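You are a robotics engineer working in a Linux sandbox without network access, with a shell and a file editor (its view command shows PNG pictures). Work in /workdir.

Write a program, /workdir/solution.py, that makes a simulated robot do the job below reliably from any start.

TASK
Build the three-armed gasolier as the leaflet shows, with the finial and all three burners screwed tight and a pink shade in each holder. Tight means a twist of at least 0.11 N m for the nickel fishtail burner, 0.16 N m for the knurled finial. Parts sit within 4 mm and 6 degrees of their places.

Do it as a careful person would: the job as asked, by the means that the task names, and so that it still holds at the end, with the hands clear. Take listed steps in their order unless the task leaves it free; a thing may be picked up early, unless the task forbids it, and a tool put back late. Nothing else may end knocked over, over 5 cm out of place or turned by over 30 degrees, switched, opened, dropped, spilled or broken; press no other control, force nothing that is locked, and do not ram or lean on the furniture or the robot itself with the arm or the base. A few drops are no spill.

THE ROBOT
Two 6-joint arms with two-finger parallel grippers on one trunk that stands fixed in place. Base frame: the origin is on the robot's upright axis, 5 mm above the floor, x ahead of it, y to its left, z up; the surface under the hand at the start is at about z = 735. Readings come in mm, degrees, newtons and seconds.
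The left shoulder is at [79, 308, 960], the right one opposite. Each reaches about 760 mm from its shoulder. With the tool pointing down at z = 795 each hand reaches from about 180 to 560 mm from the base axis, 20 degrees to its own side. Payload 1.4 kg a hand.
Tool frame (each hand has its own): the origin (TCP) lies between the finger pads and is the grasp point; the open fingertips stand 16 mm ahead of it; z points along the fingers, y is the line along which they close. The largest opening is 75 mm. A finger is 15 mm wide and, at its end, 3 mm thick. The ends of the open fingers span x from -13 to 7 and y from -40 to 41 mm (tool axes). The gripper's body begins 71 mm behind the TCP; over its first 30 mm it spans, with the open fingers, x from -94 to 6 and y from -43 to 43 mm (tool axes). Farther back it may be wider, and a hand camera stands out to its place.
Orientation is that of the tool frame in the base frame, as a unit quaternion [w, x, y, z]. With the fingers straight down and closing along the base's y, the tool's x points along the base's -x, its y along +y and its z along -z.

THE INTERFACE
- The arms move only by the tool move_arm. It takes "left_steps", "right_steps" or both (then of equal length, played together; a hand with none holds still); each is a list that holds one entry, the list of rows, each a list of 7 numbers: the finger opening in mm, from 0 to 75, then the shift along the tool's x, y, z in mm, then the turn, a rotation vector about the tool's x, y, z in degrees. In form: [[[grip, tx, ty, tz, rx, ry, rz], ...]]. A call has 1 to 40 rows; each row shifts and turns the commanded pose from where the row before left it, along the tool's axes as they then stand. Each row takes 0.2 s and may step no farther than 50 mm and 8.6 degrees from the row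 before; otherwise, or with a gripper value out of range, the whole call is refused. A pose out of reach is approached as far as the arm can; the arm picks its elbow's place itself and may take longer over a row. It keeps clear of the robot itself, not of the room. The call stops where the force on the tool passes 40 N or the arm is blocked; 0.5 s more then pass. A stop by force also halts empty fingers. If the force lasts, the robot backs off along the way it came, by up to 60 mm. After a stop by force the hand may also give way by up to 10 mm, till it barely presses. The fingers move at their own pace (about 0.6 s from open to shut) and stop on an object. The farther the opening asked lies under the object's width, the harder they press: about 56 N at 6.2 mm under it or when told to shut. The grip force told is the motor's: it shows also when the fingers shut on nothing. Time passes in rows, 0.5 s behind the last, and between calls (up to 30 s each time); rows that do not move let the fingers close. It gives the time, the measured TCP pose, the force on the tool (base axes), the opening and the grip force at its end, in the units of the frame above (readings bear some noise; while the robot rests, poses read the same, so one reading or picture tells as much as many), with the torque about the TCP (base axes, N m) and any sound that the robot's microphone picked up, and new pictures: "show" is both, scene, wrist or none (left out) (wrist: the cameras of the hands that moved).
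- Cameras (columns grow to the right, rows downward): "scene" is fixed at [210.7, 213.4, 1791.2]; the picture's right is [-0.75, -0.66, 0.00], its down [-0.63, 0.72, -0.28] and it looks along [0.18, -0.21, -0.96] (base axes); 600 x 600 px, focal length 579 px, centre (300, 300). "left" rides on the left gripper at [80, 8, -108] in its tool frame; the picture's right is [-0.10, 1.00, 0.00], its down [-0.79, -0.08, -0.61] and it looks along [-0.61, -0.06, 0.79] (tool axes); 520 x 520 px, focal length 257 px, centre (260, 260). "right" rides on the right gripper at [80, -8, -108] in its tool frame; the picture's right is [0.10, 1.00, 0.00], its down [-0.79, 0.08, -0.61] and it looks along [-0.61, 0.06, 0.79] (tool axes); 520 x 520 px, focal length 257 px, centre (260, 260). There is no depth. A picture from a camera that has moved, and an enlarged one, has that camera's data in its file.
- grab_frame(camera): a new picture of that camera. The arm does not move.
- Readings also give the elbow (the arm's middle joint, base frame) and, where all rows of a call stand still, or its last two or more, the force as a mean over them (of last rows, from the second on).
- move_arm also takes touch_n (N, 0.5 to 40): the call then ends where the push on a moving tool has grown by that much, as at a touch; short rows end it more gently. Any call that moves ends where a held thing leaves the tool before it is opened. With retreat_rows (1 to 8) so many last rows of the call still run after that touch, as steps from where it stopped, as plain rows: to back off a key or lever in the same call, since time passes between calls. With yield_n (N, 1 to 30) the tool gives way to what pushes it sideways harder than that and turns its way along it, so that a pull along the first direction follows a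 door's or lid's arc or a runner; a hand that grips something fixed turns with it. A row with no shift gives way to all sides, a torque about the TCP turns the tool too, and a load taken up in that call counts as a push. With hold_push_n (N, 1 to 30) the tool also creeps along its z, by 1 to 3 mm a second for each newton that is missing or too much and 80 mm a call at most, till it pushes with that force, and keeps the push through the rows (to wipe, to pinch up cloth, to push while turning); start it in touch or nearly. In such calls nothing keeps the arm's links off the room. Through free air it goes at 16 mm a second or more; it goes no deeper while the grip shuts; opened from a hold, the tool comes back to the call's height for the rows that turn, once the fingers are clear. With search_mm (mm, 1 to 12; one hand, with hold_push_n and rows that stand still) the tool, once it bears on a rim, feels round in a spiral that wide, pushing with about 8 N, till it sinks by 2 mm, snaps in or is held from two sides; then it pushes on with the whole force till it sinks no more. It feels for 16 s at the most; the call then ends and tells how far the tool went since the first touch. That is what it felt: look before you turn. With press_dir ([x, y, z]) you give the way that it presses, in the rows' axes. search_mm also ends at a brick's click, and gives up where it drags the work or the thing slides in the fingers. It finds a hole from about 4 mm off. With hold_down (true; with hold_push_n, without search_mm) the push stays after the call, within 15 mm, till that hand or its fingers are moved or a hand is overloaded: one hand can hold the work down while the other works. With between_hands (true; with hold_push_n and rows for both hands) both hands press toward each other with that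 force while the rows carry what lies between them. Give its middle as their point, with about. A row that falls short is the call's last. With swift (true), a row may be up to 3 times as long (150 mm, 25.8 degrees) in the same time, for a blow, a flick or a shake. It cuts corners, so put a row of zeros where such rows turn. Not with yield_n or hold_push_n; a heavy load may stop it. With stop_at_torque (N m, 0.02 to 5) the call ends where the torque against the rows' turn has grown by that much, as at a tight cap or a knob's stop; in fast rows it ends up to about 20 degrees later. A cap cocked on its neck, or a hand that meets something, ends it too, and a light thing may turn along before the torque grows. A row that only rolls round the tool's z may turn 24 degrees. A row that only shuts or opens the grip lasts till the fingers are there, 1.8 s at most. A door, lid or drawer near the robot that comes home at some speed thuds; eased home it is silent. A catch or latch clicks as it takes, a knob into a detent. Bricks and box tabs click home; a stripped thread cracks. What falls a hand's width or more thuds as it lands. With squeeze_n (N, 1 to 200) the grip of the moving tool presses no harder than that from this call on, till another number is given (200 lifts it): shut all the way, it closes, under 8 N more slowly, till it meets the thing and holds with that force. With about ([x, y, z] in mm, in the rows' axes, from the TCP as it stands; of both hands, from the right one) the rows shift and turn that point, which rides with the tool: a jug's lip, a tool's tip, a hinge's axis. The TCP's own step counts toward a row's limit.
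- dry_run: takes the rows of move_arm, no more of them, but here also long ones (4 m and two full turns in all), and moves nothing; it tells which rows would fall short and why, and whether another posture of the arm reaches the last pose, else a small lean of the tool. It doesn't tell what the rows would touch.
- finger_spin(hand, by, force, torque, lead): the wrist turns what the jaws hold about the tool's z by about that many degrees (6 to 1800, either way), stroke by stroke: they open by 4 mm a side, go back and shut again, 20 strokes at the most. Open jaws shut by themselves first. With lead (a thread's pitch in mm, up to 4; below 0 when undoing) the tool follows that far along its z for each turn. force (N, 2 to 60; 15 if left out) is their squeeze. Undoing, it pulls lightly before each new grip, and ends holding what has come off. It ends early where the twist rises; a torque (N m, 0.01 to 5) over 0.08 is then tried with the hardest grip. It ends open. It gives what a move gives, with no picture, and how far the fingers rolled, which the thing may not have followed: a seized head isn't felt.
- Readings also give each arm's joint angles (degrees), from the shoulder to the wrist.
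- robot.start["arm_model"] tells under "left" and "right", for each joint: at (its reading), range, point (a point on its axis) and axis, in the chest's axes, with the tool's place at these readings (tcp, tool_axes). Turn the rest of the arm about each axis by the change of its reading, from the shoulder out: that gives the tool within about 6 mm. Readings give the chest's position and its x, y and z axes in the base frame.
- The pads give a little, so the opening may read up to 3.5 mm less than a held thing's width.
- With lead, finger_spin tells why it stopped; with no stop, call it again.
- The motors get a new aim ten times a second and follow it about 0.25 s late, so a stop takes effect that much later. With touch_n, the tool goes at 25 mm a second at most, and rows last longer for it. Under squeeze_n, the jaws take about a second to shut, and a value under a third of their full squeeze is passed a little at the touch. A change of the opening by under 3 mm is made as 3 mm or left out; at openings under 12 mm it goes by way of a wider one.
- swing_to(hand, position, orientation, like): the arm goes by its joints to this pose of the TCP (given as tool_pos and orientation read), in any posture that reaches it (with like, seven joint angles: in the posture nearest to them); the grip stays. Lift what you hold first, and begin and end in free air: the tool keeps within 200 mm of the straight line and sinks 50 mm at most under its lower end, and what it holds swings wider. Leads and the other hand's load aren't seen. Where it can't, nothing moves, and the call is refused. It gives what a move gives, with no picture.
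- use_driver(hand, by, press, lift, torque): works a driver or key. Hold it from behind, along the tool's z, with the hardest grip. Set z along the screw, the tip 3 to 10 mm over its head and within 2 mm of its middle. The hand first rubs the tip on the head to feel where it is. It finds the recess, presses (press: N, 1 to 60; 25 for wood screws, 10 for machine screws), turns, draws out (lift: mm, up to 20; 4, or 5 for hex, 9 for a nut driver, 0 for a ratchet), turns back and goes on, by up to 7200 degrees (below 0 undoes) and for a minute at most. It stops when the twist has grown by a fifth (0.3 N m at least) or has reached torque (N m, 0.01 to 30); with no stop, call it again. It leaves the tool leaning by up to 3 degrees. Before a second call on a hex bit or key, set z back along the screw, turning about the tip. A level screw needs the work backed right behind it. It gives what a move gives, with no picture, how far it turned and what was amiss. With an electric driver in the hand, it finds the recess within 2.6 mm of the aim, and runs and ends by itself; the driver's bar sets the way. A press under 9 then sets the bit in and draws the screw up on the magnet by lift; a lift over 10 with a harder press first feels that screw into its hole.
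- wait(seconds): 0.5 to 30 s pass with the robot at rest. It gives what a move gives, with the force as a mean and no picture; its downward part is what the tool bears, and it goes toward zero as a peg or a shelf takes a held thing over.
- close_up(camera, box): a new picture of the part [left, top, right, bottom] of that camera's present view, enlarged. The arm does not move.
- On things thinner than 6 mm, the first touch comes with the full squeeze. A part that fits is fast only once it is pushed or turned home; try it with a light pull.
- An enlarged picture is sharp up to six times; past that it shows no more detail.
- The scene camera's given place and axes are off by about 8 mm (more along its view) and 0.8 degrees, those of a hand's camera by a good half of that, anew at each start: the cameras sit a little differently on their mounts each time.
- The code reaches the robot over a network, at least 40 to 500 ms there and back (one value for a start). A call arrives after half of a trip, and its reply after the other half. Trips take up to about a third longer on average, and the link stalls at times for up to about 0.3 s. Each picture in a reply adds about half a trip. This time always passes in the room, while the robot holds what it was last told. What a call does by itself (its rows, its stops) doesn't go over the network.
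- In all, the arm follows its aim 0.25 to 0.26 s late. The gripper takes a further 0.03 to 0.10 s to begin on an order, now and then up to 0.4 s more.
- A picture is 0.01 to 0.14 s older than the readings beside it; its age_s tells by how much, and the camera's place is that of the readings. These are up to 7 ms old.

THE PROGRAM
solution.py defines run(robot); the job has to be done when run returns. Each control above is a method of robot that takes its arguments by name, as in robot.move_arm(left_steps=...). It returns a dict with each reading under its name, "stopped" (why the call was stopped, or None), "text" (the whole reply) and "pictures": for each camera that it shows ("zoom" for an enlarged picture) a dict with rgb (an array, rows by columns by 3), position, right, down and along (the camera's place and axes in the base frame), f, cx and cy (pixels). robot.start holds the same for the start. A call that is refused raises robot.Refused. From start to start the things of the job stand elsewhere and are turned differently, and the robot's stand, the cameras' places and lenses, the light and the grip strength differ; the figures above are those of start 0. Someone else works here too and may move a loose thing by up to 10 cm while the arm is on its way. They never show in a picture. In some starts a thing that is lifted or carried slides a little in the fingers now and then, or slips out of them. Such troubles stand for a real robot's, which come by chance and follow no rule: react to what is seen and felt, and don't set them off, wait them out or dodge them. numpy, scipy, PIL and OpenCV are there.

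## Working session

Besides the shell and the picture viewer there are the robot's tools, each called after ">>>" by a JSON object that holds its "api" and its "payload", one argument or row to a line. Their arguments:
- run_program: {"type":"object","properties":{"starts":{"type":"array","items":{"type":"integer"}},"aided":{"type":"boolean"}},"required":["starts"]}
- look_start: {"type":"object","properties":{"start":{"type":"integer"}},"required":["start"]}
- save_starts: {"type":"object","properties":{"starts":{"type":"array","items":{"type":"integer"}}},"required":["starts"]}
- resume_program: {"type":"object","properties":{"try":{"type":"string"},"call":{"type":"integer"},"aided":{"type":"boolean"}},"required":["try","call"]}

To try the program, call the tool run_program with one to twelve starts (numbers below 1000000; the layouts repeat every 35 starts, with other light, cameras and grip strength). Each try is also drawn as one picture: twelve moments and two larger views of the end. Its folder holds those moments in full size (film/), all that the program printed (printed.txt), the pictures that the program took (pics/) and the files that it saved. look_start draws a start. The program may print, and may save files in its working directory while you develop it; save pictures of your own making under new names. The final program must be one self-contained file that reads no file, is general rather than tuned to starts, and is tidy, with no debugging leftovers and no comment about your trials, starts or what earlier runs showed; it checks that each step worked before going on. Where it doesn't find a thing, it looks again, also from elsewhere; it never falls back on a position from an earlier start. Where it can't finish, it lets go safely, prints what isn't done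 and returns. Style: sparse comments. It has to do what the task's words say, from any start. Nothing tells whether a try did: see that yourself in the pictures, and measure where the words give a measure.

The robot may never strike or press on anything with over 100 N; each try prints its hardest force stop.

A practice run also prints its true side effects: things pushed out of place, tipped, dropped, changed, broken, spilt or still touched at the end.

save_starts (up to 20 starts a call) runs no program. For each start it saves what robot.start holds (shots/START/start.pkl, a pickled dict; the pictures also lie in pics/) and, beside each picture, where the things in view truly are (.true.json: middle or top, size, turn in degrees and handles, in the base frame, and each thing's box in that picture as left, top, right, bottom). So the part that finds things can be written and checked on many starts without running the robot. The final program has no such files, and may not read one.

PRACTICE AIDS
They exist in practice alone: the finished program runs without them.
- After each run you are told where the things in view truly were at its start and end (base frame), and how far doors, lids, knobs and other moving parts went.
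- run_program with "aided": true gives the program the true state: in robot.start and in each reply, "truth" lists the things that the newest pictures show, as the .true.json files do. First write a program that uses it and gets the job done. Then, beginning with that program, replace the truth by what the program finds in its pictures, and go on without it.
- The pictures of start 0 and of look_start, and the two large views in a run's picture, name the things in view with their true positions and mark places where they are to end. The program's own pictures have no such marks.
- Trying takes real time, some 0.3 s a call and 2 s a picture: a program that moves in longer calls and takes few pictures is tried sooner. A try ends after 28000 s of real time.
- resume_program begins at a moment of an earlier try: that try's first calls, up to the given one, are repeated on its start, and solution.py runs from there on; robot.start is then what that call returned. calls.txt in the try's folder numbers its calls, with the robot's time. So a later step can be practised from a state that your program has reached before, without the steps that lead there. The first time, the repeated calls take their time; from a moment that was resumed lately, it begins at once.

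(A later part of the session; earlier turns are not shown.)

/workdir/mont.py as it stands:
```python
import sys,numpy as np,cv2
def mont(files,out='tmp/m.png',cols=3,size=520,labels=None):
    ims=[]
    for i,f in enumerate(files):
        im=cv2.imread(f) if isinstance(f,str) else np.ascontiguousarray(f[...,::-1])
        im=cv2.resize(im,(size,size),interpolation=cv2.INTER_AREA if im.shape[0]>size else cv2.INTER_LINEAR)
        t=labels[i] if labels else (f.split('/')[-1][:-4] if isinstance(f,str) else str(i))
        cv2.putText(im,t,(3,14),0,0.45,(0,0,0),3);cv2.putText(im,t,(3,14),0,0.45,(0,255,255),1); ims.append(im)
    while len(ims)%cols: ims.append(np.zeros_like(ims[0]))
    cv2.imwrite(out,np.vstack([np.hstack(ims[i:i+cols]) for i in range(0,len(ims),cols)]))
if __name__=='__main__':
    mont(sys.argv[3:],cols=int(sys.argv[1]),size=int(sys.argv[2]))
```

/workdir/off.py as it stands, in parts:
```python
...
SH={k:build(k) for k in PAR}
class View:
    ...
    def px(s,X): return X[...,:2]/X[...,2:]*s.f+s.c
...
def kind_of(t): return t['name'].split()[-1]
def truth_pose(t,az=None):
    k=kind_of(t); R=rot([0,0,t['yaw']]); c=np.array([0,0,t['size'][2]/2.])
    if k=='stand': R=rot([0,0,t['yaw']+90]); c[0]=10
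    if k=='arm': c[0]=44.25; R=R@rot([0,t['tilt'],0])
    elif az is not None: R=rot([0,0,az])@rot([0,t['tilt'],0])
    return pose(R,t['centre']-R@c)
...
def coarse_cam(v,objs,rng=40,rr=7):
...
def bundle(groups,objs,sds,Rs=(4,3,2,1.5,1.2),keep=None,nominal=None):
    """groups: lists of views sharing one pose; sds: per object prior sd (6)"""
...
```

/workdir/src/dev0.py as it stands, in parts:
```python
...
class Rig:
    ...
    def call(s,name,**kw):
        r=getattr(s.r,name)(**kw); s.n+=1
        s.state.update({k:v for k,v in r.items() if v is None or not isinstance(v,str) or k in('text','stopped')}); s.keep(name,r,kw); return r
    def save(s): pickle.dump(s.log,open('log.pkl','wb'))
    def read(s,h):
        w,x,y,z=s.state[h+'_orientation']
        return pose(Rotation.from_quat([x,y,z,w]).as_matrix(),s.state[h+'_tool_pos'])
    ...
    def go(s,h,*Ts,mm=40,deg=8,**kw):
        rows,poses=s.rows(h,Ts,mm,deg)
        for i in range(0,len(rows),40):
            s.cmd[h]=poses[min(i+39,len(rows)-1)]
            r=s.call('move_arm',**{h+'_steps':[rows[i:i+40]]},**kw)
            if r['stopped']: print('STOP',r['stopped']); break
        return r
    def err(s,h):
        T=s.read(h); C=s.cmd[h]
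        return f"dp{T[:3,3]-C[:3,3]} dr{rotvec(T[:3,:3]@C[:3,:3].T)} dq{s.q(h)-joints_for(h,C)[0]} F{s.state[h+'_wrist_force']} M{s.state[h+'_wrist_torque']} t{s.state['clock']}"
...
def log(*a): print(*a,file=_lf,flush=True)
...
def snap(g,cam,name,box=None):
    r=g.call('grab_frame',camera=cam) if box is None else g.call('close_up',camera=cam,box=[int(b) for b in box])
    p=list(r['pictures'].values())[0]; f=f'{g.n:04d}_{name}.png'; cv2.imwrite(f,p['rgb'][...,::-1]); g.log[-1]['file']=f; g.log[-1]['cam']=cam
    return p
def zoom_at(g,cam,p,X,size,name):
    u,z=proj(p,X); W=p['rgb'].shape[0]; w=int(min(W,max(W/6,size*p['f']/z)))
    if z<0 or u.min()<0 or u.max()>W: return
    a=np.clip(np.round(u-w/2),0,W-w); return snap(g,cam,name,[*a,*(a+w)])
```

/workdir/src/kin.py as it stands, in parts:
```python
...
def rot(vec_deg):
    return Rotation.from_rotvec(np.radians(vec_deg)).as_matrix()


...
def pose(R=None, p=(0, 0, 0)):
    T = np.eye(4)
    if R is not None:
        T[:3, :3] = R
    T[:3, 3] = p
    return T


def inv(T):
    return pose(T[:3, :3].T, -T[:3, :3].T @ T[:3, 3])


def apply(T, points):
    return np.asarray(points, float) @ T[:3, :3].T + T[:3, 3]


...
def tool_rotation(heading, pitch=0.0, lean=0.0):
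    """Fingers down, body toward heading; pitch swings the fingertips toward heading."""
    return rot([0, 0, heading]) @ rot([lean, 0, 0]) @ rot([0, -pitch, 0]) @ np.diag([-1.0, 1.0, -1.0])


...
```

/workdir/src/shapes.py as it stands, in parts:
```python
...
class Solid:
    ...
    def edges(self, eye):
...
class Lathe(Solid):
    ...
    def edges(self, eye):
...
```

View /workdir/tmp/m.png

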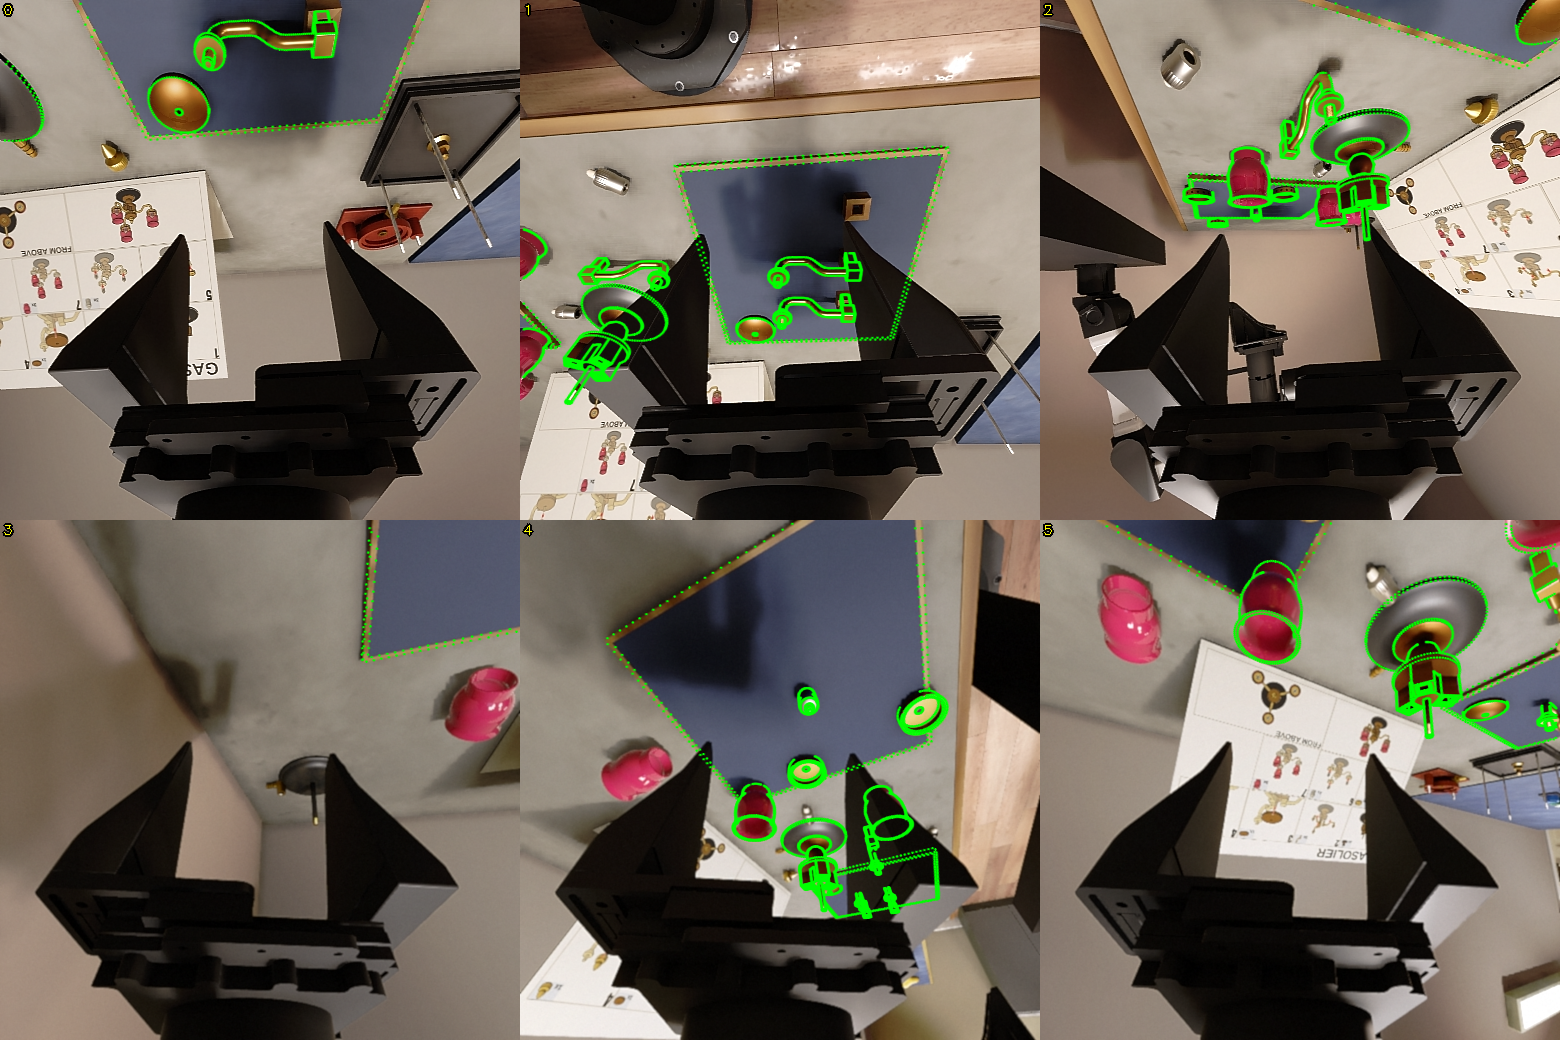

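```bash
cd /workdir
cat > tmp/t4.py <<'EOF'
exec(open('off.py').read())
seen={}
for f in glob.glob('runs/005*/log.pkl'):
    for e in pickle.load(open(f,'rb')):
        for t in e['truth']:
            if kind_of(t) not in SH or kind_of(t) in('board','stand'): seen[f[5:15],t['name']]=t
for k in sorted(seen): print(k[0],seen[k])
ims=[]
for s in (0,11,17,20,30,31,33):
    d=pickle.load(open(f'shots/{s}/start.pkl','rb')); tr={}
    for c in ('scene','left','right'):
        for t in json.load(open(f'shots/{s}/pics/000_{c}.true.json'))['things']: tr[t['name'],tuple(t['centre'])]=t
    v=View(d['pictures']['scene'],d['pictures']['scene']['rgb']); v.cam='scene'
    objs=[(SH[kind_of(t)],truth_pose(t)) for t in tr.values() if t['tilt']==0 or (t['tilt']==3)]
    coarse_cam(v,objs,15); bundle([[v]],objs,[[.3,.3,.3,.1,.1,.3]]*len(objs))
    b=[t for t in tr.values() if 'glass parts' in t['name']]
    if not b: continue
    B=truth_pose(b[0])@pose(rot([0,0,90]))
    Y,X=np.meshgrid(np.arange(1000,-450,-2.),np.arange(650,-300,-2.)); u=v.px(apply(inv(v.T)@B,np.dstack([X,Y,0*X]))).astype('f4')
    im=cv2.remap(v.rgb,u[...,0],u[...,1],1)
    im[(X%100==0)&(Y%10==0)|(Y%100==0)&(X%10==0)]=(0,255,255); im[(X==0)|(Y==0)]=(255,0,0); ims.append(im); print(s)
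cv2.imwrite('tmp/m.png',np.vstack([np.hstack(ims[:2]),np.hstack(ims[-2:])])[...,::-1])
EOF
python3 tmp/t4.py
```

```text
005_start0 {'name': 'gasolier arm parts board', 'centre': [442.0, 316.0, 749.0], 'size': [270.0, 290.0, 27.0], 'yaw': -94.0, 'tilt': 0, 'foot_top_z': [735.0, 763.0]}
005_start0 {'name': 'gasolier glass parts board', 'centre': [403.0, -252.0, 740.0], 'size': [270.0, 290.0, 9.0], 'yaw': -94.0, 'tilt': 0, 'foot_top_z': [735.0, 745.0]}
005_start0 {'name': 'gasolier stand', 'centre': [506.0, 28.0, 802.0], 'size': [124.0, 144.0, 134.0], 'yaw': -92.0, 'tilt': 0, 'foot_top_z': [735.0, 869.0]}
005_start2 {'name': 'gasolier arm parts board', 'centre': [400.0, 457.0, 762.0], 'size': [270.0, 290.0, 27.0], 'yaw': -88.0, 'tilt': 0, 'foot_top_z': [749.0, 776.0]}
005_start2 {'name': 'gasolier glass parts board', 'centre': [421.0, -113.0, 753.0], 'size': [270.0, 290.0, 9.0], 'yaw': -88.0, 'tilt': 0, 'foot_top_z': [749.0, 758.0]}
005_start2 {'name': 'gasolier stand', 'centre': [474.0, 169.0, 816.0], 'size': [124.0, 144.0, 134.0], 'yaw': -83.0, 'tilt': 0, 'foot_top_z': [749.0, 883.0]}
005_start4 {'name': 'gasolier arm parts board', 'centre': [368.0, 459.0, 746.0], 'size': [270.0, 290.0, 27.0], 'yaw': -88.0, 'tilt': 0, 'foot_top_z': [732.0, 760.0]}
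005_start4 {'name': 'gasolier glass parts board', 'centre': [384.0, -111.0, 737.0], 'size': [270.0, 290.0, 9.0], 'yaw': -88.0, 'tilt': 0, 'foot_top_z': [732.0, 742.0]}
005_start4 {'name': 'gasolier leaflet', 'centre': [657.0, 163.0, 865.0], 'size': [420.0, 193.0, 265.0], 'yaw': -88.0, 'tilt': 0, 'foot_top_z': [732.0, 998.0]}
005_start4 {'name': 'gasolier stand', 'centre': [439.0, 176.0, 799.0], 'size': [124.0, 144.0, 134.0], 'yaw': -89.0, 'tilt': 0, 'foot_top_z': [732.0, 867.0]}
0
20
31
```

View /workdir/tmp/m.png

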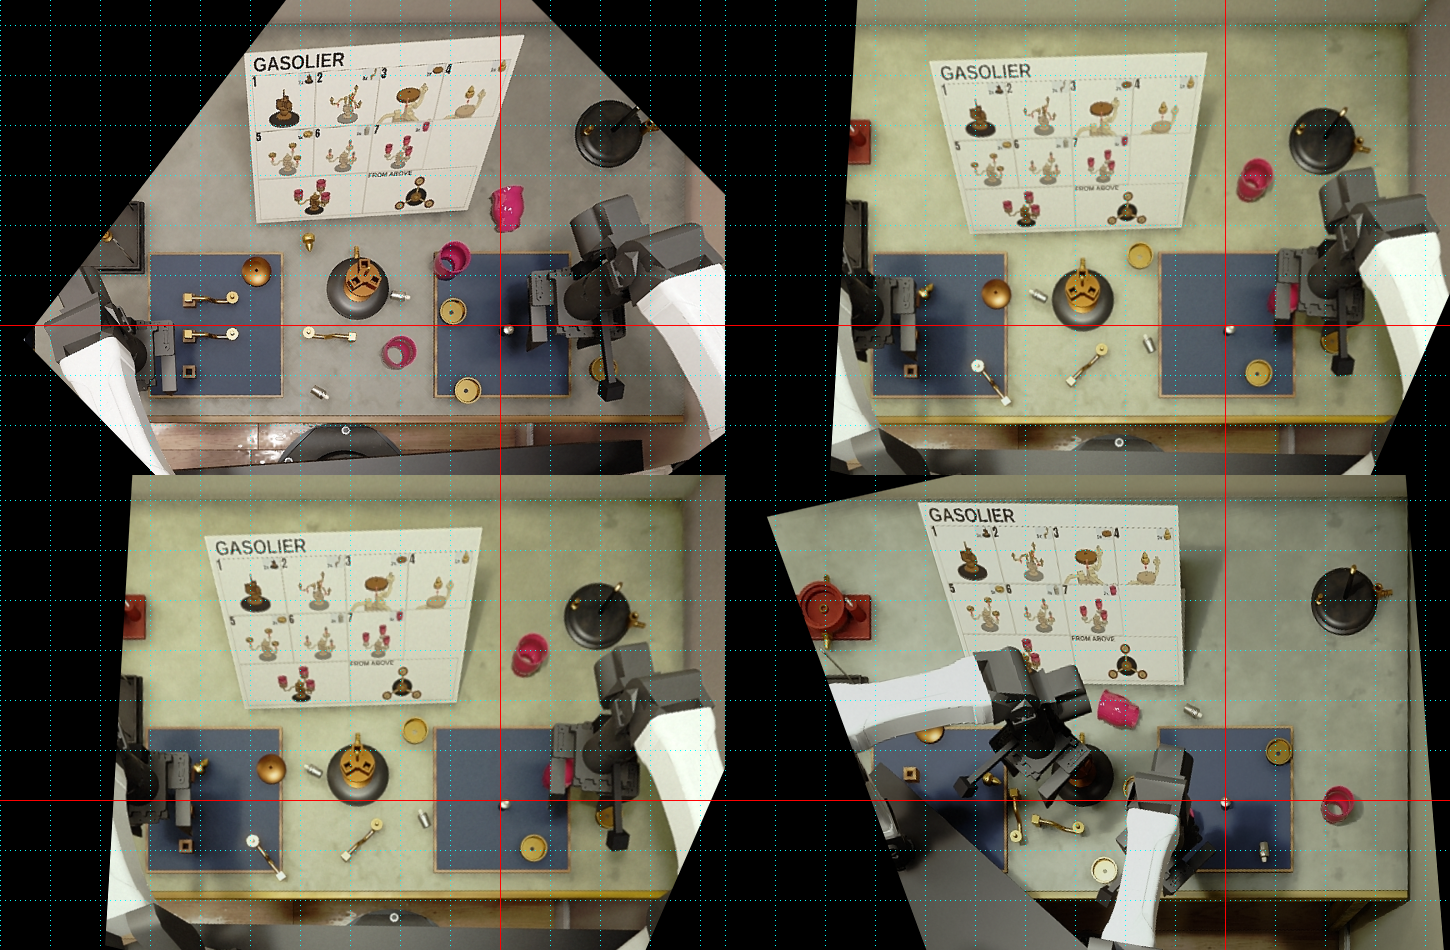

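```bash
cd /workdir
cat > src/e3.py <<'EOF'
def run(robot):
    g=Rig(robot); h='left'; p=robot.start['pictures']['scene']
    def stand(): return [t for t in g.call('grab_frame',camera='scene')['truth'] if 'stand' in t['name']][0]
    st=stand(); c=np.array(st['centre'])-rot([0,0,st['yaw']+90])@[10,0,0]
    g.go('right',pose(tool_rotation(0),(330,-280,970)))
    d=p['position']-[400,400,900]; az=np.degrees(np.arctan2(d[1],d[0]))
    for hd,w,pt in ((az-90,75,0),(az-180,75,0),(az-180,20,0),(az-135,40,0),(az-50,40,0),(az-90,0,0)):
        g.grip[h]=w; T=pose(tool_rotation(hd,pt),(400,400,900)); g.go(h,T,T,T,T)
        zoom_at(g,'scene',p,apply(T,[-10,0,-80]),280,'grip'); zoom_at(g,'scene',p,apply(T,[-25,0,-25]),130,'grip'); snap(g,h,'own'); snap(g,h,'own',[160,160,360,360])
    g.grip[h]=60
    R=tool_rotation(-20,10); A=pose(R,c+[0,0,110]); B=pose(R,c+[0,0,50])
    g.go(h,pose(R,(400,400,950)),A); g.go(h,B,mm=10); snap(g,h,'own'); g.grip[h]=0; g.go(h,B,B,B,B,B,B); print(g.state['left_width'],g.err(h)); snap(g,h,'own',[160,160,360,360])
    for d in ((-10,0,0),(-20,0,0),(-30,0,0),(-50,0,0),(-80,0,0),(-70,0,0),(-70,0,10),(-70,0,20),(-70,0,30),(-70,0,45),(-70,0,35),(-70,0,0)):
        g.go(h,pose(R,B[:3,3]+d),mm=4); s=stand(); print(d,g.err(h),s['centre'],s['yaw'],s['tilt'])
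    g.grip[h]=60; T=g.cmd[h]; g.go(h,T,T,T,pose(R,T[:3,3]+[0,0,80]))
    g.save()
EOF
cat src/kin.py src/dev0.py src/e3.py > solution.py
```

```text
(no output)
```

>>> {"api": "run_program", "payload": {
  "starts": [2],
  "aided": true
}}

```text
start 2: the program ran to its end; ended at 53 s after 62 calls; force stops 0; side effects: none; picture: runs/007_start2/film.png
truly, at the start (base frame, mm): gasolier stand middle [474.0, 169.0, 816.0], turned -83.0 degrees; scroll arm middle [632.0, 523.0, 774.0], turned 115.0 degrees; pierced glass holder middle [607.0, -82.0, 756.0], turned -6.0 degrees; pink tulip shade middle [298.0, -12.0, 792.0], turned -140.0 degrees; scroll arm middle [518.0, 286.0, 774.0], turned -173.0 degrees; pierced glass holder middle [469.0, -298.0, 756.0], turned -96.0 degrees; pink tulip shade middle [613.0, 83.0, 777.0], turned 165.0 degrees; scroll arm middle [445.0, 463.0, 783.0], turned -88.0 degrees; pierced glass holder middle [335.0, -160.0, 765.0], turned -141.0 degrees; pink tulip shade middle [446.0, -202.0, 792.0], turned 164.0 degrees; bronze hub cover middle [250.0, 510.0, 764.0], turned -165.0 degrees; nickel fishtail burner middle [305.0, 128.0, 758.0], turned -174.0 degrees; nickel fishtail burner middle [406.0, -113.0, 776.0], turned -88.0 degrees; nickel fishtail burner middle [415.0, 19.0, 767.0], turned 124.0 degrees; knurled finial middle [312.0, 343.0, 770.0], turned 53.0 degrees; gasolier glass parts board middle [421.0, -113.0, 753.0], turned -88.0 degrees
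truly, at the end (base frame, mm): gasolier stand middle [394.0, 181.0, 816.0], turned -71.0 degrees; scroll arm middle [632.0, 523.0, 774.0], turned 115.0 degrees; pierced glass holder middle [607.0, -82.0, 756.0], turned -6.0 degrees; pink tulip shade middle [298.0, -12.0, 792.0], turned -140.0 degrees; scroll arm middle [518.0, 286.0, 774.0], turned -173.0 degrees; pierced glass holder middle [469.0, -298.0, 756.0], turned -96.0 degrees; pink tulip shade middle [613.0, 83.0, 777.0], turned 165.0 degrees; scroll arm middle [445.0, 463.0, 783.0], turned -88.0 degrees; pierced glass holder middle [335.0, -160.0, 765.0], turned -141.0 degrees; pink tulip shade middle [446.0, -202.0, 792.0], turned 164.0 degrees; bronze hub cover middle [250.0, 510.0, 764.0], turned -165.0 degrees; nickel fishtail burner middle [305.0, 128.0, 758.0], turned -174.0 degrees; nickel fishtail burner middle [406.0, -113.0, 776.0], turned -88.0 degrees; nickel fishtail burner middle [415.0, 19.0, 767.0], turned 124.0 degrees; knurled finial middle [312.0, 343.0, 770.0], turned 53.0 degrees; gasolier glass parts board middle [421.0, -113.0, 753.0], turned -88.0 degrees
5.5 dp[ 0.53 -0.88  7.9 ] dr[-0.11 -0.71 -0.01] dq[ 0.12 -0.89 -0.3   0.49  0.12 -0.01] F[-1.0, -0.4, 1.6] M[0.39, -0.03, 0.0] t30.9
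(-10, 0, 0) dp[10.03 -1.68  8.  ] dr[-0.25 -2.2  -0.11] dq[-0.1  -0.13 -1.56 -0.31  0.34 -0.32] F[7.5, -3.1, 4.1] M[0.39, 0.15, -0.02] t32.3 [474.0, 169.0, 816.0] -83.0 0
(-20, 0, 0) dp[19.03 -2.88  8.3 ] dr[-0.81 -4.09 -0.14] dq[-0.23 -0.14 -1.54 -2.33  0.47 -0.55] F[7.9, -3.0, 4.6] M[0.27, 0.15, -0.04] t33.8 [474.0, 169.0, 816.0] -83.0 0
(-30, 0, 0) dp[27.43 -2.88  8.  ] dr[-1.12 -5.8  -0.04] dq[-0.48  0.   -1.67 -4.13  0.69 -0.69] F[9.7, -1.9, 3.0] M[0.17, 0.18, -0.02] t35.2 [474.0, 169.0, 816.0] -83.0 0
(-50, 0, 0) dp[43.13 -3.38  9.3 ] dr[-1.61 -8.99  0.41] dq[-1.06  0.25 -1.86 -7.39  1.32 -0.95] F[11.5, -1.6, 1.3] M[0.07, 0.15, -0.09] t37.0 [472.0, 169.0, 817.0] -83.0 1
(-80, 0, 0) dp[60.53 -3.38 13.8 ] dr[ -1.68 -13.01   1.08] dq[ -1.41   0.14  -2.19 -10.75   3.03  -1.28] F[13.8, 0.1, 2.1] M[-0.03, -0.07, -0.08] t39.5 [465.0, 170.0, 823.0] -82.0 6
(-70, 0, 0) dp[51.33 -2.88 13.2 ] dr[ -1.42 -12.21   1.01] dq[ -0.93  -0.94  -0.61 -10.46   3.13  -0.71] F[1.9, 1.3, -3.0] M[-0.03, -0.35, 0.05] t41.0 [465.0, 170.0, 823.0] -82.0 6
(-70, 0, 10) dp[35.93  1.52  3.8 ] dr[-0.26 -8.41  0.86] dq[-0.93 -0.18 -0.07 -7.65  2.63 -0.71] F[0.9, 1.5, -5.4] M[0.09, -0.19, -0.02] t42.4 [439.0, 175.0, 820.0] -77.0 4
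(-70, 0, 20) dp[  1.73   6.12 -10.9 ] dr[ 1.03 -0.07  0.33] dq[-0.53  0.89  1.36 -1.85  0.93 -0.41] F[-5.2, 3.7, -9.9] M[0.0, -0.25, 0.0] t43.9 [406.0, 180.0, 816.0] -71.0 0
(-70, 0, 30) dp[ -4.17   6.92 -20.1 ] dr[1.41 1.37 0.21] dq[-0.33  1.6   2.57 -2.37  0.83 -0.31] F[-4.0, 3.1, -13.2] M[0.04, -0.28, -0.03] t45.3 [400.0, 180.0, 816.0] -71.0 0
(-70, 0, 45) dp[ -7.97   7.62 -26.1 ] dr[1.92 2.91 0.11] dq[-0.33  2.36  3.02 -1.88  0.63 -0.31] F[-4.5, 1.8, -14.3] M[0.08, -0.15, -0.01] t46.9 [394.0, 181.0, 825.0] -71.0 2
(-70, 0, 35) dp[ -4.77   6.12 -18.9 ] dr[1.71 2.37 0.11] dq[-0.33  2.27  1.47 -0.94  0.63 -0.31] F[1.0, 0.1, -10.8] M[0.11, -0.02, -0.02] t48.3 [397.0, 180.0, 822.0] -71.0 1
(-70, 0, 0) dp[-8.47  7.12  8.1 ] dr[1.75 2.59 0.1 ] dq[-0.23 -0.14 -1.71  4.84  0.63 -0.21] F[6.1, -1.9, 6.2] M[0.06, 0.22, -0.01] t51.0 [394.0, 181.0, 816.0] -71.0 0
```

```bash
cd /workdir
cat > tmp/t5.py <<'EOF'
exec(open('off.py').read())
run='runs/007_start2'; L=pickle.load(open(run+'/log.pkl','rb'))
F=[e for e in L if 'file' in e]; print([e['file'] for e in F][:8])
def br(e): return (255*(cv2.imread(run+'/'+e['file'])[...,::-1]/255.)**0.45).astype('u1')
mont([br(F[i]) for i in (0,4,12,16,1,5,9,13,2,10,14,22)],cols=4,size=480)
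EOF
python3 tmp/t5.py
```

```text
['0004_grip.png', '0005_grip.png', '0006_own.png', '0007_own.png', '0009_grip.png', '0010_grip.png', '0011_own.png', '0012_own.png']
```

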